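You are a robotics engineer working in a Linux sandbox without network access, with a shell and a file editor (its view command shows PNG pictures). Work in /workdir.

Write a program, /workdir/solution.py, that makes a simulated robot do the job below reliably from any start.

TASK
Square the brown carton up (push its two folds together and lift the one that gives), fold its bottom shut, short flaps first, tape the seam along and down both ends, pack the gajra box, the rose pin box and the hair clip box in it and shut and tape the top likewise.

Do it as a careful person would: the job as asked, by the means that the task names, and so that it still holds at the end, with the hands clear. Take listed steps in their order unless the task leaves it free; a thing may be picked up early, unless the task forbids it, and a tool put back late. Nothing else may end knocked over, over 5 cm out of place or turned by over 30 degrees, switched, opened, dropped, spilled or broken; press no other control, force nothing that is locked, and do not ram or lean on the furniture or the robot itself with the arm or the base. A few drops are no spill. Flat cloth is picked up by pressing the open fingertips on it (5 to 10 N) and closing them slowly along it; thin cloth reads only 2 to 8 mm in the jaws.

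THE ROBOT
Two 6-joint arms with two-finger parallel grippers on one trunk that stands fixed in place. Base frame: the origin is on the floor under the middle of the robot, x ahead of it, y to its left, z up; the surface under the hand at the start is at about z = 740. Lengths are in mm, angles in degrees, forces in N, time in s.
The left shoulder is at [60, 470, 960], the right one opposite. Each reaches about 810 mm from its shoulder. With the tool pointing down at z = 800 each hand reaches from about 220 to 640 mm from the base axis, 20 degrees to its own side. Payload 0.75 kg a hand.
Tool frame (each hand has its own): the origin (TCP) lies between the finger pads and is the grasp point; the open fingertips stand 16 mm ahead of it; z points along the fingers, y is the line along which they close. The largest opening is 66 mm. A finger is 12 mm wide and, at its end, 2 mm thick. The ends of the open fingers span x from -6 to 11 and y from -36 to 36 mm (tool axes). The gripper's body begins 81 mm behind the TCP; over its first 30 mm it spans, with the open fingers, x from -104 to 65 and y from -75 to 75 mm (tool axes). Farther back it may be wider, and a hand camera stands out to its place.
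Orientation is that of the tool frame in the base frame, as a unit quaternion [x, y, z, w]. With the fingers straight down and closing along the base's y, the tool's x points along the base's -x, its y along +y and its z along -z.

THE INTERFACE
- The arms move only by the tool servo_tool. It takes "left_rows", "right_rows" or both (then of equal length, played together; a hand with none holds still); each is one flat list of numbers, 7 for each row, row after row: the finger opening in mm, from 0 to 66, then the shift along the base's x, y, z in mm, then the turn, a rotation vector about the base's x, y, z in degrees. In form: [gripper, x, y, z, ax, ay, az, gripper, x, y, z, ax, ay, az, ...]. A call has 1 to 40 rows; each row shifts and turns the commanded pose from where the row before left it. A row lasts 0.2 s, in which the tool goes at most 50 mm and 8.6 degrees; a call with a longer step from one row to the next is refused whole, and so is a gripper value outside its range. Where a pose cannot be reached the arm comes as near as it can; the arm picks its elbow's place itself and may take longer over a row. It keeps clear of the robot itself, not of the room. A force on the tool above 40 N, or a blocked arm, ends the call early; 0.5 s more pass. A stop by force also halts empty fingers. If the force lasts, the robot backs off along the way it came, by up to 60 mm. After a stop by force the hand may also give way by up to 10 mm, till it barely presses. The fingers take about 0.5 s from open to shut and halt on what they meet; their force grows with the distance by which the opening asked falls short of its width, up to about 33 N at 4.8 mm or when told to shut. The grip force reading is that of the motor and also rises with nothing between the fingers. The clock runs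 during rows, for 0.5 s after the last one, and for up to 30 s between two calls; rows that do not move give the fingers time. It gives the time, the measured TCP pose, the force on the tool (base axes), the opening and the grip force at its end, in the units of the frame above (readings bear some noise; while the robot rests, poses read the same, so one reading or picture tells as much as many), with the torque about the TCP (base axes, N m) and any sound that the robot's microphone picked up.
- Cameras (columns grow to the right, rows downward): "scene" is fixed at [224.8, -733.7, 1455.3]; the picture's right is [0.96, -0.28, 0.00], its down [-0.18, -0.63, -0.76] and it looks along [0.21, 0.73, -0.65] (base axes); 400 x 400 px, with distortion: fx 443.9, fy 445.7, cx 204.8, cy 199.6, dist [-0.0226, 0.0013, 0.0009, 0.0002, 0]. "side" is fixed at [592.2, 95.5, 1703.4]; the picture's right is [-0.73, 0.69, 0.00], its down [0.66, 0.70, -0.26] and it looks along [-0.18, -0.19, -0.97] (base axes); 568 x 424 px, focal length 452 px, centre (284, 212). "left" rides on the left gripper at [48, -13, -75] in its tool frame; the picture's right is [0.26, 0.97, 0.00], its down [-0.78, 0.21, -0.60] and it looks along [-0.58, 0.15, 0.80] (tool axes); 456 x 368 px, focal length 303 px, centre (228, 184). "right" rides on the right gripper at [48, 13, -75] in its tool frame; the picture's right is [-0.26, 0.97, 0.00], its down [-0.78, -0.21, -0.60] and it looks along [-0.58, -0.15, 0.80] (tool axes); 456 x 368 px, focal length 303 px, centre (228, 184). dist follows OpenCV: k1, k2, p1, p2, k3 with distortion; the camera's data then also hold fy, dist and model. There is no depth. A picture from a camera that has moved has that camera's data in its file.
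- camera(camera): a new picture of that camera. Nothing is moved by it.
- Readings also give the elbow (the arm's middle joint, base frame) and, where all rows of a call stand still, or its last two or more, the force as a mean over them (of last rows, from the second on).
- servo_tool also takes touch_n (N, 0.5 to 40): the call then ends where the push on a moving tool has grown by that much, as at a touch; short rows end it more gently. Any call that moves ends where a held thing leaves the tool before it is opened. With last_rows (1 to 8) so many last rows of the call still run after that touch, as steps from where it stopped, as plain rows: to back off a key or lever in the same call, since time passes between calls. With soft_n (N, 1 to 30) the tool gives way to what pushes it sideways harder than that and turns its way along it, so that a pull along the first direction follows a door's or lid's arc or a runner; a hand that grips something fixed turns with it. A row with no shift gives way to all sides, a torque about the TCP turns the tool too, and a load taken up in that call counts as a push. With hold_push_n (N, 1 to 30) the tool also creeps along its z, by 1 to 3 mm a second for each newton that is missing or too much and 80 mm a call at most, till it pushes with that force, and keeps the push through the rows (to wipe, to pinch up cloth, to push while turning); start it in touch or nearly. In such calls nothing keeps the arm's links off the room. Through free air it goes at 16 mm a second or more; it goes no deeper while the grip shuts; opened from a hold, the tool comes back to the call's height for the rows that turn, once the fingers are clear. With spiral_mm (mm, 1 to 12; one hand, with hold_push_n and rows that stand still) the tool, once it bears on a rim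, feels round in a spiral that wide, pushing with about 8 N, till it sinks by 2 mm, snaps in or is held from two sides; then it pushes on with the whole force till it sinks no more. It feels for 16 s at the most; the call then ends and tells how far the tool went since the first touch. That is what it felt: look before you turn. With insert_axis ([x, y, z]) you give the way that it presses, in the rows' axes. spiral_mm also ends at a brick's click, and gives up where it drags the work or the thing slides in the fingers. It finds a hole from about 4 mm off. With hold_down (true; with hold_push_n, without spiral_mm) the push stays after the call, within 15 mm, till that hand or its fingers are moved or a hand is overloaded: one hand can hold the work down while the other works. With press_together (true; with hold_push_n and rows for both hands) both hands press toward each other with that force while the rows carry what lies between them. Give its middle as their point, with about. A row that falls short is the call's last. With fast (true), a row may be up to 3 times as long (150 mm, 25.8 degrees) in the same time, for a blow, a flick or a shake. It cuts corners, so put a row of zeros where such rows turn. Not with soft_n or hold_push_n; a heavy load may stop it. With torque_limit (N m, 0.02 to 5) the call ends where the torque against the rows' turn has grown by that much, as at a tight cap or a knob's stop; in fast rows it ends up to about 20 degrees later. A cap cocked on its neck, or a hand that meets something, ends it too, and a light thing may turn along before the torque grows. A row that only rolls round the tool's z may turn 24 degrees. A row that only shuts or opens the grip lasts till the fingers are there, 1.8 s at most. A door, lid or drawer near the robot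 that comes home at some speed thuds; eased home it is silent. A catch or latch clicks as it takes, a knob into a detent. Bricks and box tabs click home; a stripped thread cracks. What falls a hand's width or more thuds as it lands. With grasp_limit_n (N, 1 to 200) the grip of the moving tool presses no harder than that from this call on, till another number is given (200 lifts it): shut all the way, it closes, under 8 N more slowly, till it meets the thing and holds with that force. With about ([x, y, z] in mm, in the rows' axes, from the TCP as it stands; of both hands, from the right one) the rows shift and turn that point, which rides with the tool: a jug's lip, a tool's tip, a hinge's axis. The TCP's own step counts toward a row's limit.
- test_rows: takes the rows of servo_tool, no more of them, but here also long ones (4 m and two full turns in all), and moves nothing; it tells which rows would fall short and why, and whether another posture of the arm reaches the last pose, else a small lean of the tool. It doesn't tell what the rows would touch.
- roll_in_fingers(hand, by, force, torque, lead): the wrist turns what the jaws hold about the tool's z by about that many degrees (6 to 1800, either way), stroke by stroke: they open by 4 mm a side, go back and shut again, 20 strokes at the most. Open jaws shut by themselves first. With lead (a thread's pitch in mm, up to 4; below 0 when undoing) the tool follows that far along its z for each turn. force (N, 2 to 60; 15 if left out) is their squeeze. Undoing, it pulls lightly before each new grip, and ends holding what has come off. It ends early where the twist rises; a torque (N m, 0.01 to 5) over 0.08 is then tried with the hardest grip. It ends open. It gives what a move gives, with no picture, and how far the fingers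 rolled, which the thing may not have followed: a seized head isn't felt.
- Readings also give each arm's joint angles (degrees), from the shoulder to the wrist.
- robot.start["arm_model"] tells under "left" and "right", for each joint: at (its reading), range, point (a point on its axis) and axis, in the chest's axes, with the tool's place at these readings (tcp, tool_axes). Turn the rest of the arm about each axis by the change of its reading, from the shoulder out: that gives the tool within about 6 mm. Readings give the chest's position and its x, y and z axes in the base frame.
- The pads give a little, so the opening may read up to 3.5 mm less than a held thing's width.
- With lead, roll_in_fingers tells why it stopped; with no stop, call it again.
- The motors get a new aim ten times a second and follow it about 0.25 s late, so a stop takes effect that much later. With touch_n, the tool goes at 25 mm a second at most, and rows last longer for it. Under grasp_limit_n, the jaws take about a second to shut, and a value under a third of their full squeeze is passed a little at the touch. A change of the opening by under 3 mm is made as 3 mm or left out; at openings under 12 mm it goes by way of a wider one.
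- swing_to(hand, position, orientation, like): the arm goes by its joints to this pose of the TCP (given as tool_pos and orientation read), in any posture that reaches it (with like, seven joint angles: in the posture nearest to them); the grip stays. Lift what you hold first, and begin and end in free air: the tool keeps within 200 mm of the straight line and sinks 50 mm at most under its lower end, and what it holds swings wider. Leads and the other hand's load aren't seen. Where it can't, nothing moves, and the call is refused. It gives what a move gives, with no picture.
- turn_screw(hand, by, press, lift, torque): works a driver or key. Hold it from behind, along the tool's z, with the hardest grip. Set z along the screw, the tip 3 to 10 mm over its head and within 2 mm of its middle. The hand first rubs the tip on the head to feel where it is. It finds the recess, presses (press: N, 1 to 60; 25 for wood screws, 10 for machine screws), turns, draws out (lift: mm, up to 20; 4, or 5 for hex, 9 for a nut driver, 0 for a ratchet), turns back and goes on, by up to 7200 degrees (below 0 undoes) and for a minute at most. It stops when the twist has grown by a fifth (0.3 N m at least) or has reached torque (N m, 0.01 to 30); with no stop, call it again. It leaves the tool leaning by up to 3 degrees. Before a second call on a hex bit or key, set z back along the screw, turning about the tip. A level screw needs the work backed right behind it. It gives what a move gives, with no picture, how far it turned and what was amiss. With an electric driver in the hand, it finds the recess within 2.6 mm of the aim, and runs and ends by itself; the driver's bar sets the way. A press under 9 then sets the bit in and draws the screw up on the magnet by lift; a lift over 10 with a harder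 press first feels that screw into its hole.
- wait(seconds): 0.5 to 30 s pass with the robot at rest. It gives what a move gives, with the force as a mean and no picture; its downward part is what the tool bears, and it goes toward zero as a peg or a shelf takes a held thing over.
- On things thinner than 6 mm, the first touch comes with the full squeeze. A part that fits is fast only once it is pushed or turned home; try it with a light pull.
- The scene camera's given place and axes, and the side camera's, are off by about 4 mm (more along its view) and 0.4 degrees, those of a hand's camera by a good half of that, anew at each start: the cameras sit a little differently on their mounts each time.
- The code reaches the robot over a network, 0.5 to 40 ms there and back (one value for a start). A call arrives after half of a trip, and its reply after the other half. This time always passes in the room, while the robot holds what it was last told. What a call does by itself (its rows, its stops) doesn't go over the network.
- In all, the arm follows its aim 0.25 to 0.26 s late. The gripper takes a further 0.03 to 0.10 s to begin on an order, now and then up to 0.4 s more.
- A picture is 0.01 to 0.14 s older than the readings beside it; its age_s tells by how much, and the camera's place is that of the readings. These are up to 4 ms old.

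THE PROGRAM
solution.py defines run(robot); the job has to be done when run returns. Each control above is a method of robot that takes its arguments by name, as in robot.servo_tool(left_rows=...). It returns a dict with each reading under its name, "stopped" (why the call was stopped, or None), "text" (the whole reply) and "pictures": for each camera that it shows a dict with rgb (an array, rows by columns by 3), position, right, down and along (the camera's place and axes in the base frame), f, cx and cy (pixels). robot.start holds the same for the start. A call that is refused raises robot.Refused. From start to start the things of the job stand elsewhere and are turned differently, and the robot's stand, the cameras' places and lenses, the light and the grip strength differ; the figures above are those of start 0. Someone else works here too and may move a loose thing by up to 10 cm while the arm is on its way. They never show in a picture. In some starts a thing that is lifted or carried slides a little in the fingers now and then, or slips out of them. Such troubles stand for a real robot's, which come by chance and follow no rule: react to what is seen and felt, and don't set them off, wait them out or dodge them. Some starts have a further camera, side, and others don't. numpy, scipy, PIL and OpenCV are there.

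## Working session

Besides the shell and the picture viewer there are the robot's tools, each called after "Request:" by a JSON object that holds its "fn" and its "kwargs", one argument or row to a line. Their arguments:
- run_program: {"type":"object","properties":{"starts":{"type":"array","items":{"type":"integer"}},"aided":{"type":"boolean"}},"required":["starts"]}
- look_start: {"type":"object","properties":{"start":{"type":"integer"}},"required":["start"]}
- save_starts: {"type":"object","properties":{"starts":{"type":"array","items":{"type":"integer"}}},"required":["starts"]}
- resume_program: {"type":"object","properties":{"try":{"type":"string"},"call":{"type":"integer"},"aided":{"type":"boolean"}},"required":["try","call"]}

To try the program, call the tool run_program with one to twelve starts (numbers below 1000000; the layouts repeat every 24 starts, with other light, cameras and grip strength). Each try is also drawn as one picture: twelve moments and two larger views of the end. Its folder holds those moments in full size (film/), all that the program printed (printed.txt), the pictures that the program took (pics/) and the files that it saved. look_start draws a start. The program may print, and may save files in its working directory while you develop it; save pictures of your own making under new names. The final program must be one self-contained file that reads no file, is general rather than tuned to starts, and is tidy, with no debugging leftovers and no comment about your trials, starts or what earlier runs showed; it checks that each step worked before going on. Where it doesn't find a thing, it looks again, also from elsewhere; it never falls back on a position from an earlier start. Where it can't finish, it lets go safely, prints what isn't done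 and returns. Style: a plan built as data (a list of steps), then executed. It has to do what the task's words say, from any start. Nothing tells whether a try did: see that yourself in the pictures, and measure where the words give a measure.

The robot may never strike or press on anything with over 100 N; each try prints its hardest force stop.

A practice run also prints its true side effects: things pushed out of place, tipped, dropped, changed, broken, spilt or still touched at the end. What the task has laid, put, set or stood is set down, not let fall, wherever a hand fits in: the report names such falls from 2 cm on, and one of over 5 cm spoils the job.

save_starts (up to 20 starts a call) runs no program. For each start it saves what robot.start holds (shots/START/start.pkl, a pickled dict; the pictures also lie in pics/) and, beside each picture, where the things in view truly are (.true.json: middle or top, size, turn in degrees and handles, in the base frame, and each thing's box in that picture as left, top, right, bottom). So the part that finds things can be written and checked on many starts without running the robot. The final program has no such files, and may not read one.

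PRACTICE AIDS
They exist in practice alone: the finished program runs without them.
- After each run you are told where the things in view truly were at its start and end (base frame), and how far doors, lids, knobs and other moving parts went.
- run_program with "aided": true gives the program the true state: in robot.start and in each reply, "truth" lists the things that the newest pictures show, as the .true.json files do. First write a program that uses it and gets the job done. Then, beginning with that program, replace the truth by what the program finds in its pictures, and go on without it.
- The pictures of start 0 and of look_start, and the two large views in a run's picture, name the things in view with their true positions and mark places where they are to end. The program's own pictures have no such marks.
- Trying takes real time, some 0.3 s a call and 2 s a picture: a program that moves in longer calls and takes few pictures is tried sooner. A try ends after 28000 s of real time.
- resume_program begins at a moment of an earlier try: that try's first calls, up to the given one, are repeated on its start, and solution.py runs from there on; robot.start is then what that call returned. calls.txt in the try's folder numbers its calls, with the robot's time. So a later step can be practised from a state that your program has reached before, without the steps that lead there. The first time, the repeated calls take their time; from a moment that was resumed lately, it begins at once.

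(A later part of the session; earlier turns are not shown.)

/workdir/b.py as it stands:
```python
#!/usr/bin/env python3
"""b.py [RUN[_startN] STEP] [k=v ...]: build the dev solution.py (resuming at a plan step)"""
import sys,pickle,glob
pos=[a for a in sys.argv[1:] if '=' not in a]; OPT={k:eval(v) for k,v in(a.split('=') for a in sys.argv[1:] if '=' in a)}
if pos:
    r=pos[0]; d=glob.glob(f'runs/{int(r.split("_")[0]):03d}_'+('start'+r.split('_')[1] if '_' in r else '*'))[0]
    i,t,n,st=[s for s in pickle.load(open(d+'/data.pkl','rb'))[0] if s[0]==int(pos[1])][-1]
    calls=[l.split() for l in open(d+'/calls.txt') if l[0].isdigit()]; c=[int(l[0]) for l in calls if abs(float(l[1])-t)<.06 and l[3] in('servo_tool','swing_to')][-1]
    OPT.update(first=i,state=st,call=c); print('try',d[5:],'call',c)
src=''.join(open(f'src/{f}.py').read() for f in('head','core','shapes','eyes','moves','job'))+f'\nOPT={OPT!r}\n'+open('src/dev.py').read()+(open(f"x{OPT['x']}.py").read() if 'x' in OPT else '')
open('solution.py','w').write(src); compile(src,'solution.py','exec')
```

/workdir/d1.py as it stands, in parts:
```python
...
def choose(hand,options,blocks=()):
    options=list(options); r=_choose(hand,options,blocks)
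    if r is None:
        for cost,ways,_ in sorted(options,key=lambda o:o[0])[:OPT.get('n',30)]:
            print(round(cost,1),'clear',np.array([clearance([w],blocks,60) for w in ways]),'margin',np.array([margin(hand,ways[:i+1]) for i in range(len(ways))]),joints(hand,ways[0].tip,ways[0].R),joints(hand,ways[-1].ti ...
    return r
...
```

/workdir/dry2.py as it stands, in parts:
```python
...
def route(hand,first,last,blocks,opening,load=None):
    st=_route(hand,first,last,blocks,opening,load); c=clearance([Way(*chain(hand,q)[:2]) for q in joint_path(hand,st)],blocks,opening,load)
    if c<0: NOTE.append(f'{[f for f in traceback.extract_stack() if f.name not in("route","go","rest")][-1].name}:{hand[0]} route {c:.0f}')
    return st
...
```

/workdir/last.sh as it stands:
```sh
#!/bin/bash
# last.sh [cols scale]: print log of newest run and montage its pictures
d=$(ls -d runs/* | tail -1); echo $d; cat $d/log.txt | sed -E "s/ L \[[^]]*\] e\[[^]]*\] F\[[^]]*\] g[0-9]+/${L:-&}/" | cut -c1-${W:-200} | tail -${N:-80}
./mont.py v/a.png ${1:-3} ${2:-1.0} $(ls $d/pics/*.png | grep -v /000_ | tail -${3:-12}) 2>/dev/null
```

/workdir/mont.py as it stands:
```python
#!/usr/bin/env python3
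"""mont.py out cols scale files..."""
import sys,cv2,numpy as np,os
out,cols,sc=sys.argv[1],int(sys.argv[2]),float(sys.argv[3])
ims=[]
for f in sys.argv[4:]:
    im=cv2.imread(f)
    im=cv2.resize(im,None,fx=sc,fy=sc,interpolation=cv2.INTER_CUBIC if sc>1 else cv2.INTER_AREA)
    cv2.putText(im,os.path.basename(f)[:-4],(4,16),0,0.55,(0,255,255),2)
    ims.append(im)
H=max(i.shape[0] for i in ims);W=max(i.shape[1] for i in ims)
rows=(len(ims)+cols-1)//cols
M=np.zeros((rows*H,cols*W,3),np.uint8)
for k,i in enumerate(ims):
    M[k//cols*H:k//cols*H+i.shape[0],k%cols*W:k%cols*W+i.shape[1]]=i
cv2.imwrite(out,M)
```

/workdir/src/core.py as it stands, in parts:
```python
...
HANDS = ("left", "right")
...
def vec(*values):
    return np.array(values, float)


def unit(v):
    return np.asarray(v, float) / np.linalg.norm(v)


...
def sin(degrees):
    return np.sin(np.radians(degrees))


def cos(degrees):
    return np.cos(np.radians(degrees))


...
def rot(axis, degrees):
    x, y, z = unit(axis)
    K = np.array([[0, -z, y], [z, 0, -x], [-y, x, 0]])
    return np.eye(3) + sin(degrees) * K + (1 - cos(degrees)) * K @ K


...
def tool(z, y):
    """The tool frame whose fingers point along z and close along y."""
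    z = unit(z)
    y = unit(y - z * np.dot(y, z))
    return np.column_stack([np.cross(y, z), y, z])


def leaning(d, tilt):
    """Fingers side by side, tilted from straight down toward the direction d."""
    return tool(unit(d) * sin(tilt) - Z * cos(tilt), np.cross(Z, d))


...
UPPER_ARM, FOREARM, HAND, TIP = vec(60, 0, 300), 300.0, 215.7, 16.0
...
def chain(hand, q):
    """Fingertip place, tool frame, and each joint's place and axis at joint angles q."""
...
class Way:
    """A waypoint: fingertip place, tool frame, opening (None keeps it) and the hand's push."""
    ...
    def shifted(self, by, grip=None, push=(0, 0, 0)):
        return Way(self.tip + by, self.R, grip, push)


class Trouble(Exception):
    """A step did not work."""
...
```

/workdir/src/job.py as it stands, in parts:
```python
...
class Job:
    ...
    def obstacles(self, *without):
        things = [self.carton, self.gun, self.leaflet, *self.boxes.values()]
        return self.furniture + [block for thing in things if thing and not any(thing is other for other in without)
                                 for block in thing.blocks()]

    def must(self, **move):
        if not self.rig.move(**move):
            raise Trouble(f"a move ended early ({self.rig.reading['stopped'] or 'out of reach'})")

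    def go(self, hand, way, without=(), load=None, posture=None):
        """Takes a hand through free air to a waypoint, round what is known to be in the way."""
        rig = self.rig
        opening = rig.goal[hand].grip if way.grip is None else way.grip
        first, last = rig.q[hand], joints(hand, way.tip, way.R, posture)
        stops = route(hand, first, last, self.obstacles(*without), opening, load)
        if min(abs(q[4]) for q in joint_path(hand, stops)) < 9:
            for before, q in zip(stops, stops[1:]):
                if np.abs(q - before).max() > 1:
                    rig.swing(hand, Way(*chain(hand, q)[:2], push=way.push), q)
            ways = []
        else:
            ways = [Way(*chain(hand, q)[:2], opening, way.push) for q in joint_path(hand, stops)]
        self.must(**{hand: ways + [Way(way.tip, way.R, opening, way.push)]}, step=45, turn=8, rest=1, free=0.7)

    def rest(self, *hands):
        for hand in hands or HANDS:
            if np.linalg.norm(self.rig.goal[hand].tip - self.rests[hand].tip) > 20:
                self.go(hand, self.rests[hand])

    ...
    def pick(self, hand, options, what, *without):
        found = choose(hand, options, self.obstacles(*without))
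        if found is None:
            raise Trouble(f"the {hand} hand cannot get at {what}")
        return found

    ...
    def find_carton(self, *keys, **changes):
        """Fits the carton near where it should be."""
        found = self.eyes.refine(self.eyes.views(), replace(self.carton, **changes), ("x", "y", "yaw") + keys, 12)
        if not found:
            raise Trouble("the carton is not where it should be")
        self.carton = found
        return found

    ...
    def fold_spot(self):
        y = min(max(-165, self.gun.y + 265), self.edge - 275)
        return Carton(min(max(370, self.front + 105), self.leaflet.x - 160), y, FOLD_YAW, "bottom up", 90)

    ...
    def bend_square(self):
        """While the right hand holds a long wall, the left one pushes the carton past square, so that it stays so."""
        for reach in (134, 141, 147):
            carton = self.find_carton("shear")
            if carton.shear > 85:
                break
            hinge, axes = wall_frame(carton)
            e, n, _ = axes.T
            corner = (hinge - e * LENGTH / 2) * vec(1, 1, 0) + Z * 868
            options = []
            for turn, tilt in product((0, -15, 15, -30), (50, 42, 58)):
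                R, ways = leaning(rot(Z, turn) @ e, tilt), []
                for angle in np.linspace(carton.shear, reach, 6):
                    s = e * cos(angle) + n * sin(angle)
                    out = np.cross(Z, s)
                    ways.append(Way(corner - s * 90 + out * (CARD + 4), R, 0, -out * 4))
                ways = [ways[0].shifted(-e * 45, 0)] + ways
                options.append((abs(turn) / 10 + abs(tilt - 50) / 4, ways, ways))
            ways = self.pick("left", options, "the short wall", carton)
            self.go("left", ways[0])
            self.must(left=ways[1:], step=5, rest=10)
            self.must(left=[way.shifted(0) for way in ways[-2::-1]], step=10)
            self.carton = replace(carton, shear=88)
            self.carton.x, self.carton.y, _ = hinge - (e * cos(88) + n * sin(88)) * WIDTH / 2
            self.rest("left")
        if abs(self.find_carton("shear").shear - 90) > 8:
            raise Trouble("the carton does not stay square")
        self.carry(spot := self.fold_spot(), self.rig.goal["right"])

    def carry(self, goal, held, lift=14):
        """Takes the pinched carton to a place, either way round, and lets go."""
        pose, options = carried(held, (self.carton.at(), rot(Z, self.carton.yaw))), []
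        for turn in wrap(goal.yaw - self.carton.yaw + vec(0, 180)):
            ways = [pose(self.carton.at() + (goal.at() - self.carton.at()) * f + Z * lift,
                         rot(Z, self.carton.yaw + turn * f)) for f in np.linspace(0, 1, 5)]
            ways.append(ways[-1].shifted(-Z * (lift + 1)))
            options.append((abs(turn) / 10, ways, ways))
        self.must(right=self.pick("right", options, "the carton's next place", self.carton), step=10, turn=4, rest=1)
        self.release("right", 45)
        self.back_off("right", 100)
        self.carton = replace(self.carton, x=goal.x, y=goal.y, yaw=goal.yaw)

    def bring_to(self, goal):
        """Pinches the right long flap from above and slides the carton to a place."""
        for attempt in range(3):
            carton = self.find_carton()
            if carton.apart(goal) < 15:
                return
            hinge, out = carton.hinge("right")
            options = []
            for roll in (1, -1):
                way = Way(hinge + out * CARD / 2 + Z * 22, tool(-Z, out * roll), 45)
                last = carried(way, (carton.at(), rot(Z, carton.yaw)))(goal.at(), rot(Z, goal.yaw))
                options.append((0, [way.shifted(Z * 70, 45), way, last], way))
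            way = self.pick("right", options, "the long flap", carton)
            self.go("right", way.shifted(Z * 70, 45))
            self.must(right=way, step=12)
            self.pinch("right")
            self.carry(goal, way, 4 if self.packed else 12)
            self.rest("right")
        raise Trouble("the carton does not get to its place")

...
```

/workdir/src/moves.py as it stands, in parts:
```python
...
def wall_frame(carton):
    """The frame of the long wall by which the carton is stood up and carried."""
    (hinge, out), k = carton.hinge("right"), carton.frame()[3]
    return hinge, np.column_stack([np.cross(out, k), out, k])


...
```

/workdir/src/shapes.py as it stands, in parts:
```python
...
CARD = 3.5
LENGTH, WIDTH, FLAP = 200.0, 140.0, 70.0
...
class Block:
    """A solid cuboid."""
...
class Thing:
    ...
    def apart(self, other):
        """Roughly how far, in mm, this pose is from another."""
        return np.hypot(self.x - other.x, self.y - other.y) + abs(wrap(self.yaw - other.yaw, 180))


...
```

View /workdir/v/a.png

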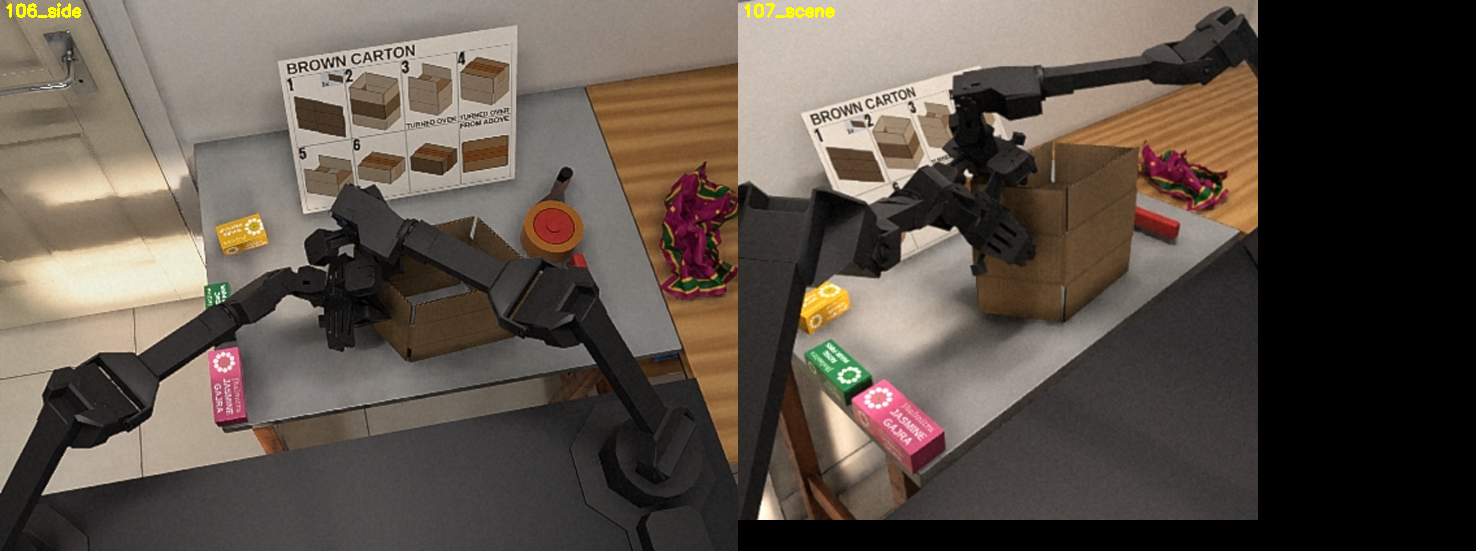

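```bash
cd /workdir && python3 - <<'E'
s=open('src/shapes.py').read()
s+='''

def arm_blocks(hand, q):
    """A gripper's fingers, body and cameras, its wrist and its forearm."""
    tip, R, places, axes = chain(hand, q)
    parts = (((3, 0, -45), (50, 60, 70)), ((0, 0, -100), (66, 150, 26)), ((50, 0, -96), (32, 50, 32)),
             ((-80, 0, -131), (56, 46, 42)), ((0, 0, -175), (60, 60, 130)))
    along = unit(places[3] - places[2])
    return [Block(tip + R @ centre, R, size) for centre, size in parts] + [
        Block((places[2] + places[3]) / 2, tool(along, axes[4]), (60, 70, FOREARM + 40))]
'''
open('src/shapes.py','w').write(s)
s=open('src/job.py').read()
s=s.replace('''    def must(self, **move):''','''    def other_arm(self, hand):
        other = HANDS[hand == "left"]
        return arm_blocks(other, self.rig.q[other])

    def must(self, **move):''')
s=s.replace("stops = route(hand, first, last, self.obstacles(*without), opening, load)","stops = route(hand, first, last, self.obstacles(*without) + self.other_arm(hand), opening, load)")
s=s.replace("found = choose(hand, options, self.obstacles(*without))","found = choose(hand, options, self.obstacles(*without) + self.other_arm(hand))")
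old=s[s.index("        for reach in (134, 141, 147):"):s.index("    def carry(self")]
new='''        reach = 134
        for attempt in range(5):
            carton = self.find_carton("shear")
            if carton.shear > 86:
                break
            reach += (91 - carton.shear) * 1.2 * (attempt > 0)
            hinge, axes = wall_frame(carton)
            e, n, _ = axes.T
            corner = (hinge - e * LENGTH / 2) * vec(1, 1, 0) + Z * 850
            options = []
            for turn, tilt, roll in product((0, -15, 15, -30), (58, 50, 66), (0, 180)):
                R, ways = leaning(rot(Z, turn) @ e, tilt) @ rot(Z, roll), []
                for angle in np.linspace(carton.shear, reach, 6):
                    s = e * cos(angle) + n * sin(angle)
                    out = np.cross(Z, s)
                    ways.append(Way(corner - s * 110 + out * (CARD + 5), R, 0, -out * np.interp(angle, (70, 130), (3, 8))))
                ways = [ways[0].shifted(-e * 45, 0)] + ways
                options.append((abs(turn) / 10 + abs(tilt - 58) / 4, ways, ways))
            ways = self.pick("left", options, "the short wall", carton)
            self.go("left", ways[0])
            self.must(left=ways[1:], step=5, rest=10)
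            self.must(left=[way.shifted(0) for way in ways[-2::-1]], step=10)
            self.carton = replace(carton, shear=86)
            self.carton.x, self.carton.y, _ = hinge - (e * cos(86) + n * sin(86)) * WIDTH / 2
            self.rest("left")
        if abs(carton.shear - 90) > 8:
            raise Trouble("the carton does not stay square")
        self.carry(self.fold_spot(), self.rig.goal["right"])

'''
s=s.replace(old,new)
open('src/job.py','w').write(s)
E
export OMP_NUM_THREADS=1; ./dry2.py last=7; ./b.py 70 5 last=7 verbose=2
```

```text
L1 (3s) 
L0 (4s) 
L2 (4s) 
L3 (4s) 
L4 (4s) 
L5 (4s) 
L6 (4s) 
L7 (4s) 
L9 (3s) 
L8 (4s) 
L11 (3s) 
L10 (4s) 
L12 (4s) 
L13 (3s) 
L14 (4s) 
L15 (4s) 
L17 (3s) 
L16 (5s) 
L18 (3s) 
L19 (4s) 
L20 (3s) 
L21 (3s) 
L22 (4s) 
L23 (3s) 
try 070_start1 call 73
```

Request:
{"fn": "resume_program", "kwargs": {
  "try": "070_start1",
  "call": 73,
  "aided": true
}}

```text
start 1: the program ran to its end; ended at 378 s after 104 calls; force stops 0; side effects: none; picture: runs/071_start1/film.png
truly, at the start (base frame, mm): brown carton middle [399.0, -132.0, 742.0], turned -96.0 degrees; gajra box middle [331.0, 94.0, 758.0], turned -87.0 degrees; brown carton inside top [360.0, -128.0, 813.0], turned -96.0 degrees; rose pin box middle [476.0, 47.0, 755.0], turned -46.0 degrees; hair clip box middle [611.0, 98.0, 757.0], turned 100.0 degrees; brown carton back wall middle [385.0, -271.0, 751.0], turned to 178.0 degrees (shut 90.0, open 0.0); brown carton back bottom flap middle [304.0, -263.0, 751.0], turned to 0.0 degrees (shut 90.0, open 0.0); brown carton right bottom flap middle [305.0, -293.0, 744.0], turned to -0.0 degrees (shut 90.0, open 0.0); brown carton front bottom flap middle [318.0, -124.0,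 742.0], turned to 0.0 degrees (shut 90.0, open 0.0); brown carton left wall middle [402.0, -102.0, 748.0], turned to 2.0 degrees (shut 90.0, open 0.0); brown carton left bottom flap middle [325.0, -94.0, 748.0], turned to 0.0 degrees (shut 90.0, open 0.0); brown carton back top flap middle [466.0, -279.0, 751.0], turned to 0.0 degrees (shut 90.0, open 0.0); brown carton front top flap middle [480.0, -140.0, 742.0], turned to 0.0 degrees (shut 90.0, open 0.0); brown carton left top flap middle [479.0, -110.0, 748.0], turned to 0.0 degrees (shut 90.0, open 0.0); red tape gun middle [471.0, -481.0, 769.0], turned 2.0 degrees; carton leaflet middle [741.0, -231.0, 873.0], turned -89.0 degrees
truly, at the end (base frame, mm): brown carton middle [343.0, -90.0, 856.0], turned -12.0 degrees; gajra box middle [321.0, 153.0, 758.0], turned -180.0 degrees; brown carton inside top [357.0, -19.0, 896.0], turned -12.0 degrees; rose pin box middle [461.0, 154.0, 755.0], turned 0.0 degrees; hair clip box middle [611.0, 98.0, 757.0], turned 100.0 degrees; red tape gun middle [471.0, -481.0, 769.0], turned 2.0 degrees; brown carton back bottom flap middle [378.0, 51.0, 938.0], turned to -1.3 degrees (shut 90.0, open 0.0); silk kerchief middle [463.0, -741.0, 765.0], its own corners [[355.0, -760.0, 804.0], [375.0, -645.0, 740.0], [603.0, -779.0, 741.0], [513.0, -865.0, 776.0]], 27% lying open; brown carton back wall middle [378.0, 50.0, 856.0], turned to 92.8 degrees (shut 90.0, open 0.0); brown carton left bottom flap middle [295.0, -8.0, 905.0], turned to 78.6 degrees (shut 90.0, open 0.0); brown carton left wall middle [261.0, 1.0, 856.0], turned to 87.2 degrees (shut 90.0, open 0.0)
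truly, parts that move: brown carton back wall turns from 90 (shut) to 0 (open) degrees: 178 at the start, 45 to 178 on the way, 92.8 at the end; brown carton back bottom flap turns from 90 (shut) to 0 (open) degrees: 0 at the start, -4.6 to 2.1 on the way, -1.3 at the end; brown carton right bottom flap turns from 90 (shut) to 0 (open) degrees: -0 at the start, -0 to 139.1 on the way, 79 at the end; brown carton front bottom flap turns from 90 (shut) to 0 (open) degrees: 0 at the start, -0.2 to 1.3 on the way, -0.2 at the end; brown carton left wall turns from 90 (shut) to 0 (open) degrees: 2 at the start, 2 to 135 on the way, 87.2 at the end; brown carton left bottom flap turns from 90 (shut) to 0 (open) degrees: 0 at the start, -0.4 to 138 on the way, 78.6 at the end; brown carton back top flap turns from 90 (shut) to 0 (open) degrees: 0 at the start, -1.9 to 3 on the way, 1.3 at the end; brown carton front top flap turns from 90 (shut) to 0 (open) degrees: 0 at the start, -0.7 to 3.5 on the way, -0.7 at the end
```

```bash
cd /workdir && ./last.sh 4 0.7 12
```

```text
runs/071_start1
== 5 square the carton [156|73] R[441 -170 905] e[6 -5 10] F[1 -2 9] g2 T 378,-147,-85 sh54 f0,2,0,1
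  carton 373,-147,-84 sh52 f0,0,0,0 err -5,0,1 T 378,-147,-85 sh54 f0,2,0,1
   [174|79] L[365 -157 856] e[20 6 6] F[-5 6 2] g0 R[444 -171 904] e[8 -6 9] F[1 -2 6] g3 T 400,-238,-84 sh135 f0,2,0,0
   [180|81] L[329 25 849] e[1 0 -1] F[2 -2 -2] g0 R[443 -171 904] e[8 -6 9] F[0 -3 5] g2 T 372,-186,-85 sh87 f0,2,0,1
  carton 369,-187,-82 sh84 f0,0,0,0 err -3,-0,2 T 372,-186,-84 sh87 f0,2,0,1
   [203|88] L[375 -171 857] e[13 4 7] F[-9 8 3] g0 lag35 R[452 -180 904] e[16 -15 9] F[6 -4 4] g4 T 414,-249,-80 sh135 f0,1,0,1
   [207|90] L[310 -35 848] e[1 1 -2] F[2 -2 -2] g0 R[445 -174 904] e[ 9 -10 9] F[1 -3 7] g2 T 376,-194,-85 sh91 f0,0,0,1
  carton 372,-193,-82 sh88 f0,0,0,0 err -3,1,3 T 376,-194,-85 sh90 f0,0,0,1
   [219|95] R[389 -95 903] e[3 3 9] F[0 1 11] g2 T 364,-158,-32 sh90 f0,1,0,1
   [220|97] R[388 -96 899] e[2 2 5] F[1 1 7] g45 T 362,-162,-32 sh90 f0,0,0,1
   [222|99] R[355 -71 985] e[1 2 -1] F[0 0 -2] g45 T 362,-162,-32 sh90 f0,1,0,1
== 6 fold the bottom's short flaps [222|99] R[355 -71 985] e[1 2 -1] F[0 0 -2] g45 T 362,-162,148 sh90 f0,1,0,1
  carton 358,-160,148 sh88 f0,0,0,0 err -4,1,0 T 362,-162,148 sh90 f0,1,0,1
   [236|105] R[284 -88 941] e[0 1 1] F[0 1 1] g55 T 362,-162,148 sh90 f0,1,0,1
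   [237|107] R[284 -89 940] e[0 0 0] F[0 -1 1] g2 T 363,-154,153 sh89 f-0,1,0,1
   [241|109] R[317 -105 928] e[4 3 9] F[0 1 12] g3 T 364,-157,153 sh89 f55,1,0,1
   [250|111] R[333 -122 866] e[0 0 0] F[1 0 4] g45 T 362,-154,153 sh88 f138,1,0,1
   [254|113] R[336 -121 1005] e[2 1 1] F[1 -1 -1] g46 T 348,-144,154 sh88 f79,1,-0,1
  carton 342,-141,154 sh88 f70,0,0,0 err -6,4,0 T 348,-144,154 sh88 f79,1,-0,1
   [265|119] R[443 -164 941] e[-1 2 1] F[0 0 1] g54 T 348,-144,154 sh88 f79,1,-0,1
   [267|121] R[443 -164 939] e[-1 1 -1] F[-1 0 2] g2 T 340,-148,158 sh89 f79,1,1,1
   [271|123] R[416 -153 922] e[3 -4 3] F[1 -1 7] g2 T 338,-145,158 sh88 f80,0,55,-1
   [279|125] R[389 -140 864] e[-2 -2 -2] F[-1 0 4] g46 T 338,-145,158 sh87 f81,0,139,-2
   [283|127] R[391 -138 1003] e[1 -1 -1] F[0 0 -1] g46 T 354,-149,157 sh87 f81,0,79,-2
== 7 shut the bottom's long flaps [288|128] T 354,-149,157 sh87 f81,0,79,-2
  carton 350,-147,158 sh88 f70,0,70,0 err -5,2,0 T 354,-149,157 sh87 f81,0,79,-2
   [299|133] R[320 -212 922] e[-1 0 -2] F[0 0 2] g45 T 354,-149,157 sh87 f81,0,79,-2
   [300|135] R[320 -212 921] e[0 0 -2] F[0 0 1] g2 T 350,-142,162 sh87 f79,-0,79,-1
   [305|137] R[333 -93 922] e[0 0 0] F[1 1 3] g2 T 358,-20,167 sh87 f79,-0,79,-1
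   [307|139] R[334 -93 920] e[0 0 -3] F[1 1 1] g45 T 358,-20,167 sh87 f79,-0,79,-1
   [309|141] R[334 -92 1021] e[0 1 -2] F[0 0 -2] g45 T 358,-20,167 sh87 f79,-0,79,-1
  carton 352,-18,168 sh88 f70,0,70,0 err -6,2,1 T 358,-20,167 sh87 f79,-0,79,-1
   [331|149] R[334 -87 923] e[-1 0 0] F[0 0 1] g45 T 358,-20,167 sh87 f79,-0,79,-1
   [332|151] R[334 -86 923] e[-1 1 -1] F[0 0 2] g2 T 348,-10,173 sh90 f79,-0,79,-1
   [335|153] R[332 -92 923] e[-1 0 0] F[0 2 6] g2 T 354,-18,167 sh89 f79,0,79,-1
   [336|155] R[332 -93 921] e[-2 0 -2] F[1 1 2] g45 T 354,-18,167 sh89 f79,0,79,-1
   [338|157] R[334 -92 1020] e[0 0 -2] F[0 0 -1] g45 T 354,-18,167 sh89 f79,0,79,-1
  carton 348,-16,169 sh88 f70,0,70,0 err -6,2,2 T 354,-18,167 sh89 f79,0,79,-1
   [360|165] R[330 -86 923] e[-1 0 0] F[0 -1 2] g45 T 354,-18,167 sh89 f79,0,79,-1
   [362|167] R[330 -87 922] e[-1 -1 -1] F[0 -1 2] g2 T 350,-12,173 sh87 f79,0,79,-1
   [364|169] R[334 -93 927] e[0 0 5] F[0 2 10] g2 T 360,-20,167 sh87 f79,-0,79,-1
   [366|171] R[333 -94 924] e[0 -2 1] F[0 0 2] g45 T 360,-20,167 sh87 f79,-0,79,-1
   [368|173] R[334 -94 1018] e[0 -2 -5] F[1 0 -1] g45 T 360,-20,167 sh87 f79,-0,79,-1
!! FAILED Trouble('the carton does not get to its place') ['run:1513', 'shut_long_flaps:1164', 'bring_to:1123']
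[378|177] T 360,-20,167 sh87 f79,-0,79,-1
real 187s
```

```bash
cd /workdir && python3 - <<'E'
s=open('src/job.py').read()
s=s.replace("if carton.apart(goal) < 15:","if carton.apart(goal) < 25:")
s=s.replace('''        reach = 134
        for attempt in range(5):''','''        for reach in (140, 146, 150, 150):''').replace('''            reach += (91 - carton.shear) * 1.2 * (attempt > 0)
''','').replace("if carton.shear > 86:","if carton.shear > 85:").replace("self.must(left=ways[1:], step=5, rest=10)","self.must(left=ways[1:], step=5, rest=20)")
open('src/job.py','w').write(s)
E
./b.py 71 7 last=8 verbose=2
```

```text
try 071_start1 call 128
```

Request:
{"fn": "resume_program", "kwargs": {
  "try": "071_start1",
  "call": 128,
  "aided": true
}}

```text
start 1: the program ran to its end; ended at 369 s after 44 calls; force stops 0; side effects: carton left bottom is still touched; picture: runs/072_start1/film.png
truly, at the start (base frame, mm): brown carton middle [399.0, -132.0, 742.0], turned -96.0 degrees; gajra box middle [331.0, 94.0, 758.0], turned -87.0 degrees; brown carton inside top [360.0, -128.0, 813.0], turned -96.0 degrees; rose pin box middle [476.0, 47.0, 755.0], turned -46.0 degrees; hair clip box middle [611.0, 98.0, 757.0], turned 100.0 degrees; brown carton back wall middle [385.0, -271.0, 751.0], turned to 178.0 degrees (shut 90.0, open 0.0); brown carton back bottom flap middle [304.0, -263.0, 751.0], turned to 0.0 degrees (shut 90.0, open 0.0); brown carton right bottom flap middle [305.0, -293.0, 744.0], turned to -0.0 degrees (shut 90.0, open 0.0); brown carton front bottom flap middle [318.0, -124.0, 742.0], turned to 0.0 degrees (shut 90.0, open 0.0); brown carton left wall middle [402.0, -102.0, 748.0], turned to 2.0 degrees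 (shut 90.0, open 0.0); brown carton left bottom flap middle [325.0, -94.0, 748.0], turned to 0.0 degrees (shut 90.0, open 0.0); brown carton back top flap middle [466.0, -279.0, 751.0], turned to 0.0 degrees (shut 90.0, open 0.0); brown carton front top flap middle [480.0, -140.0, 742.0], turned to 0.0 degrees (shut 90.0, open 0.0); brown carton left top flap middle [479.0, -110.0, 748.0], turned to 0.0 degrees (shut 90.0, open 0.0); red tape gun middle [471.0, -481.0, 769.0], turned 2.0 degrees; carton leaflet middle [741.0, -231.0, 873.0], turned -89.0 degrees
truly, at the end (base frame, mm): brown carton middle [322.0, -5.0, 856.0], turned 8.0 degrees; gajra box middle [318.0, 168.0, 758.0], turned -171.0 degrees; brown carton inside top [312.0, 66.0, 896.0], turned 8.0 degrees; rose pin box middle [462.0, 155.0, 755.0], turned 0.0 degrees; hair clip box middle [611.0, 98.0, 757.0], turned 100.0 degrees; brown carton front bottom flap middle [319.0, 11.0, 934.0], turned to 28.1 degrees (shut 90.0, open 0.0); brown carton left bottom flap middle [246.0, 57.0, 894.0], turned to 97.1 degrees (shut 90.0, open 0.0); brown carton left wall middle [211.0, 52.0, 856.0], turned to 90.3 degrees (shut 90.0, open 0.0); brown carton back bottom flap middle [304.0, 116.0, 931.0], turned to 36.2 degrees (shut 90.0, open 0.0); brown carton front top flap middle [322.0, -6.0, 775.0], turned to -0.9 degrees (shut 90.0, open 0.0); brown carton right bottom flap middle [377.0, 74.0, 902.0], turned to 84.6 degrees (shut 90.0, open 0.0); brown carton back wall middle [301.0, 137.0, 856.0], turned to 89.7 degrees (shut 90.0, open 0.0); brown carton left top flap middle [210.0, 52.0, 779.0], turned to -0.5 degrees (shut 90.0, open 0.0); brown carton back top flap middle [301.0, 136.0, 775.0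], turned to 0.9 degrees (shut 90.0, open 0.0); carton leaflet middle [741.0, -231.0, 873.0], turned -89.0 degrees
truly, parts that move: brown carton back wall turns from 90 (shut) to 0 (open) degrees: 178 at the start, 45 to 178 on the way, 89.7 at the end; brown carton back bottom flap turns from 90 (shut) to 0 (open) degrees: 0 at the start, -1.5 to 72.7 on the way, 36.2 at the end; brown carton right bottom flap turns from 90 (shut) to 0 (open) degrees: -0 at the start, -0 to 139.1 on the way, 84.6 at the end; brown carton front bottom flap turns from 90 (shut) to 0 (open) degrees: 0 at the start, -0.3 to 51.9 on the way, 28.1 at the end; brown carton left wall turns from 90 (shut) to 0 (open) degrees: 2 at the start, 2 to 135 on the way, 90.3 at the end; brown carton left bottom flap turns from 90 (shut) to 0 (open) degrees: 0 at the start, -0.4 to 138 on the way, 97.1 at the end; brown carton back top flap turns from 90 (shut) to 0 (open) degrees: 0 at the start, -1.9 to 11.7 on the way, 0.9 at the end; brown carton front top flap turns from 90 (shut) to 0 (open) degrees: 0 at the start, -3.7 to 3.5 on the way, -0.9 at the end
```

```bash
cd /workdir && ./last.sh 4 0.7 12
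```

```text
runs/072_start1
== 7 shut the bottom's long flaps [288|128] T 354,-149,157 sh87 f81,0,79,-2
  carton 350,-147,158 sh88 f70,0,70,0 err -5,2,0 T 354,-149,157 sh87 f81,0,79,-2
   [299|133] R[320 -213 922] e[0 0 -1] F[0 0 1] g45 T 354,-149,157 sh87 f81,0,79,-2
   [301|135] R[321 -212 922] e[0 0 -2] F[0 0 2] g2 T 351,-142,162 sh87 f79,0,79,-1
   [306|137] R[333 -92 923] e[-1 0 1] F[1 0 3] g2 T 357,-20,167 sh87 f79,-0,79,-1
   [307|139] R[332 -93 922] e[-1 0 -1] F[0 -1 1] g45 T 357,-20,167 sh87 f79,-0,79,-1
   [309|141] R[334 -92 1022] e[0 1 -1] F[1 -1 0] g45 T 357,-20,167 sh87 f79,-0,79,-1
  carton 350,-17,167 sh88 f70,0,70,0 err -6,3,-0 T 357,-20,167 sh87 f79,-0,79,-1
   [334|149] L[307 66 934] e[-1 0 0] F[0 3 1] g44 R[350 -28 886] e[2 -1 4] F[-1 0 5] g66 T 360,-14,167 sh87 f107,-0,94,-1
   [335|151] L[308 66 934] e[0 0 0] F[-2 5 1] g2 R[350 -28 885] e[2 -1 4] F[0 -1 5] g66 T 360,-16,167 sh87 f108,2,93,1
   [339|153] L[304 40 919] e[2 0 1] F[0 4 4] g3 R[350 -27 886] e[1 0 4] F[0 0 4] g66 T 360,-14,167 sh87 f107,2,93,51
   [342|155] L[302 40 919] e[0 -1 1] F[0 2 4] g3 R[343 -53 996] e[1 0 -2] F[0 1 0] g66 T 359,-15,167 sh88 f85,1,88,52
   [356|158] L[305 45 918] e[3 5 -1] F[0 5 4] g2 R[343 -48 932] e[4 -4 0] F[-2 -7 6] g30 T 367,-5,171 sh89 f88,50,88,54
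   [357|160] L[304 45 917] e[1 4 -3] F[1 -2 1] g23 R[343 -46 932] e[4 -2 1] F[-1 -5 5] g30 T 366,-2,172 sh89 f88,48,87,43
   [359|162] L[236 34 938] e[-2 3 -7] F[-1 0 -1] g22 R[337 -41 931] e[-2 3 0] F[-2 -2 2] g30 T 332,30,197 sh90 f85,32,85,35
   [361|164] L[235 34 938] e[-2 3 -7] F[0 2 -1] g23 R[341 -32 920] e[0 2 14] F[-5 -7 18] g30 T 333,34,198 sh90 f86,52,87,37
   [364|166] L[278 18 969] e[0 0 -1] F[-2 2 0] g66 R[341 -31 920] e[-1 4 14] F[-4 -5 18] g30 T 332,36,198 sh90 f86,52,87,29
   [368|168] L[277 -2 915] e[2 -3 9] F[1 2 22] g66 lag33 R[338 -42 889] e[-4 -7 -17] F[0 -2 -4] g30 T 320,58,197 sh90 f89,37,88,73
   STOPPED stopped in row 5 (right hand): the arm was blocked (hand on the other arm); the commanded pose is now the meas
   [369|170] L[271 1 896] e[-4 0 -10] F[-1 1 1] g66 R[326 -68 872] e[0 0 0] F[-2 -3 -3] g30 T 312,66,186 sh90 f97,28,85,36
!! FAILED Trouble('a move ended early (stopped in row 5 (right hand): the arm was blocked (hand on the other arm); the commanded pose is now the measured one)') ['run:1511', 'shut_long_flaps:1196', 'm
[369|172] L[271 1 896] e[-4 0 -10] F[-1 1 1] g66 R[326 -68 872] e[0 0 0] F[-2 -3 -3] g30 T 312,66,186 sh90 f97,28,85,36
real 72s
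```

```bash
cd /workdir && for r in 044 045; do sed -n '/^def run/,$p' runs/$r*/solution.py;  cat runs/$r*/log.txt | cut -c1-150 | sed 's/  */ /g' | tail -42; done
```

```text
def run(robot):
    b=Dev(robot); b.cam('side')
    carry(b,*hinge(b,'front'),vec(350,-25,902),az(-105)); b.cam('side')
    longflaps(b,*frame(b))
    straddle(b,*frame(b)[:2])
    b.cam('side','scene')
[313] carried: R[330 -94 1004] e[-2 0 -1] F[1 1 -2] g45 LB=78 LW=88 RB=68 root[331, -98, 856] -14/90
[322] pinched: L[311 59 935] e[2 4 1] F[-2 6 1] g2 R[355 -44 885] e[6 -5 3] F[2 -2 4] g66 FB=6 FT=3 LB=99 LW=87 RB=107 root[332, -102, 856] -13/90
[324] turn 20: L[308 51 934] e[2 6 3] F[-3 8 6] g2 R[355 -44 885] e[6 -5 3] F[2 -4 5] g66 BB=16 FB=6 FT=3 LB=99 LW=87 RB=107 root[332, -102, 856] -13/
[326] turn 40: L[305 40 929] e[1 5 4] F[-2 10 9] g2 R[355 -44 885] e[6 -5 3] F[1 -3 5] g66 BB=37 FB=6 FT=3 LB=99 LW=87 RB=107 root[332, -102, 856] -13
[327] turn 50: L[303 37 926] e[1 6 5] F[-1 8 6] g2 R[355 -44 885] e[6 -5 3] F[0 -3 5] g66 BB=46 FB=6 FT=3 LB=99 LW=87 RB=107 root[332, -102, 856] -13/
[330] presser out: L[302 34 926] e[0 3 5] F[-1 4 6] g2 R[341 -72 1004] e[0 0 -3] F[0 0 -2] g66 BB=46 FT=3 LB=87 LW=87 RB=88 root[330, -106, 856] -13/9
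[332] turn 78: L[294 19 921] e[-7 -5 13] F[-3 4 11] g3 R[341 -72 1005] e[1 -1 -3] F[1 0 -2] g66 BB=66 FT=3 LB=87 LW=87 RB=89 root[321, -115, 860] -16/
[344] push 30: L[293 24 918] e[-7 0 11] F[-5 8 15] g4 R[330 -77 948] e[1 -1 -1] F[-3 -9 2] g30 BB=66 FB=49 FT=6 LB=89 LW=87 RB=89 root[323, -111, 861]
[346] push 75: L[298 28 918] e[-2 5 11] F[-4 13 18] g4 R[344 -53 931] e[8 -3 9] F[-5 -14 15] g30 BB=66 BT=3 FB=75 LB=98 LW=87 RB=89 root[328, -106, 85
[348] push 93: L[301 32 918] e[0 8 11] F[-4 17 19] g4 R[348 -49 929] e[11 -3 23] F[-6 -18 25] g30 BB=65 BT=5 FB=75 LB=101 LW=88 RB=89 root[332, -102, 
[352] left out: L[238 24 939] e[0 3 -7] F[0 0 -2] g23 R[347 -46 916] e[10 0 9] F[2 0 12] g30 BB=38 FB=90 LB=90 LW=87 RB=90 root[332, -101, 856] -10/90
[355] both off: L[237 24 939] e[0 3 -7] F[1 0 -1] g23 R[303 -179 999] e[0 2 3] F[2 2 0] g30 BB=38 FB=50 LB=89 LW=87 RB=88 root[322, -113, 856] -9/90
[362] straddle 30: L[315 -38 931] e[-2 1 -5] F[0 -1 1] g66 BB=38 FB=50 LB=89 LW=87 RB=88 root[320, -97, 856] -12/90
[363] straddle 12: L[313 -39 914] e[-4 0 -4] F[-1 1 6] g66 BB=38 FB=55 LB=89 LW=87 RB=88 root[318, -91, 856] -14/90
[364] straddle 0: L[314 -41 910] e[-3 -2 4] F[-1 0 15] g66 BB=37 FB=66 LB=89 LW=87 RB=88 root[318, -92, 856] -14/90
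[366] straddle 0: L[313 -41 909] e[-4 -1 3] F[0 0 19] g66 BB=36 FB=72 LB=89 LW=87 RB=88 root[317, -92, 856] -14/90
def run(robot):
    b=Dev(robot); b.cam('side'); m,t,o=frame(b)
    R=leaning(-t,28); p=m+t*78+Z*4
    b.move(left=[b.goal['left'].shifted(Z*60),Way(p+Z*85+o*18+t*30,R,66),Way(p+Z*65+o*18,R,66)],free=.7,rest=1)
    for dz,dy,F in((35,16,3),(15,6,6),(0,0,10),(0,0,16)):
        b.move(left=Way(p+Z*dz+o*dy,R,66,-Z*F),step=6,rest=2); b.show(f'straddle {dz}')
    g=b.goal['right']; b.move(right=[g.shifted(Z*40-o*20),g.shifted(Z*90-o*140)],step=15,rest=1); b.show('right off'); b.cam('side','scene')
    takegun(b); b.cam('side'); heldupdate(b); m,t,o=frame(b)
    b.move(right=[gw(b,m-t*150-o*170+Z*30,t,0),gw(b,m-t*150+Z*0,t,0)],rest=2,free=1); b.cam('side'); heldupdate(b); gshow(b,'ready')
    print(b.reading['text'][:1500])
[357] straddle 35: L[273 1 936] e[-1 2 -5] F[0 2 3] g66 R[347 -46 915] e[10 0 9] F[2 -2 12] g30 BB=48 FB=90 LB=90 LW=87 RB=90 root[332, -101, 856] -10
[359] straddle 15: L[272 -6 916] e[0 5 -5] F[0 3 7] g66 R[347 -46 915] e[10 0 9] F[2 -2 12] g30 BB=79 FB=90 LB=90 LW=87 RB=90 root[332, -101, 856] -10
[361] straddle 0: L[272 -9 909] e[1 8 3] F[-4 11 21] g66 R[347 -47 915] e[10 -2 9] F[0 -7 15] g30 BB=90 FB=90 LB=90 LW=87 RB=90 root[332, -102, 856] -
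[362] straddle 0: L[272 -9 909] e[1 8 3] F[-2 10 27] g66 R[347 -47 915] e[10 -2 9] F[0 -7 15] g30 BB=90 FB=90 LB=90 LW=87 RB=90 root[332, -102, 856] -
[365] right off: L[271 -13 910] e[0 4 4] F[-1 5 24] g66 R[314 -183 998] e[2 0 2] F[1 2 0] g30 BB=90 BT=-3 FB=88 LB=90 LW=87 RB=90 root[331, -106, 856]
[373] gripped: R[400 -459 750] e[-1 -2 3] F[1 1 4] g22 BB=90 BT=-3 FB=88 LB=90 LW=87 RB=90 root[331, -106, 856] -10/90
[377] lifted: R[402 -460 858] e[2 -3 1] F[0 0 -5] g22 BB=90 BT=-3 FB=88 LB=90 LW=87 RB=90 root[331, -106, 856] -10/90
 held [-201.5 33.7 -16.1] [ 0.7 -32. -0.5]
 held [-213.7 37.8 -12.1] [ -0.3 -42.7 0. ]
[383] ready s,y,z [-141. 49. -12.] phi -0 gz [ 1. -11.] slip [0. 0. 0.] F [-5. -3. -6.] FL [ 0. 4. 25.] flaps 90 87 m [347. -36.] 170 
time_s: 382.7
left_tool_pos: [263.5, -12.0, 923.9]
left_orientation: [0.084, 0.968, -0.02, 0.235]
left_ft_force: [0.0, 3.4, 24.7]
left_mean force: [0.22, 3.97, 24.97]
left_moment: [0.65, -0.04, -0.07]
left_grip_width: 66.1
left_finger_force: 0.1
left_joint angles: [76.3, 28.3, 0.0, 80.0, -28.0, 63.0, 77.4]
left_elbow: [106.1, 280.8, 1196.2]
right_tool_pos: [525.4, -62.8, 1113.7]
right_orientation: [0.675, 0.554, 0.372, -0.313]
right_ft_force: [-4.3, -2.0, -6.4]
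right_mean force: [-4.67, -2.73, -5.52]
right_moment: [-0.03, 0.12, 0.05]
right_grip_width: 21.8
right_finger_force: 32.6
right_joint angles: [28.9, 29.1, 0.0, 56.0, 49.1, 60.5, 118.5]
right_elbow: [233.2, -374.1, 1193.0]
right joints allow a turn about the tool's z of: [50.0, -290.0]
chest position: [0.1, 0.1, 959.9]
chest axes: [[1.0, 0.0, 0.0001], [0.0, 1.0, 0.0], [-0.0001, 0.0, 1.0]]
```

```bash
cd /workdir && ls runs/072*/pics | tr '\n' ' '; ./mont.py v/a.png 3 1.0 $(ls runs/072*/pics/*side.png | tail -10 | head -6)
```

```text
165_side.json 165_side.png 166_scene.json 166_scene.png 169_side.json 169_side.png 171_side.json 171_side.png 174_side.json 174_side.png 176_side.json 176_side.png 178_side.json 178_side.png 181_side.json 181_side.png 182_scene.json 182_scene.png 186_side.json 186_side.png 188_side.json 188_side.png 191_side.json 191_side.png 193_side.json 193_side.png 196_side.json 196_side.png 198_side.json 198_side.png 201_side.json 201_side.png 203_side.json 203_side.png 205_side.json 205_side.png 207_side.json 207_side.png 209_side.json 209_side.png 210_side.json 210_side.png 211_scene.json 211_scene.png 
```

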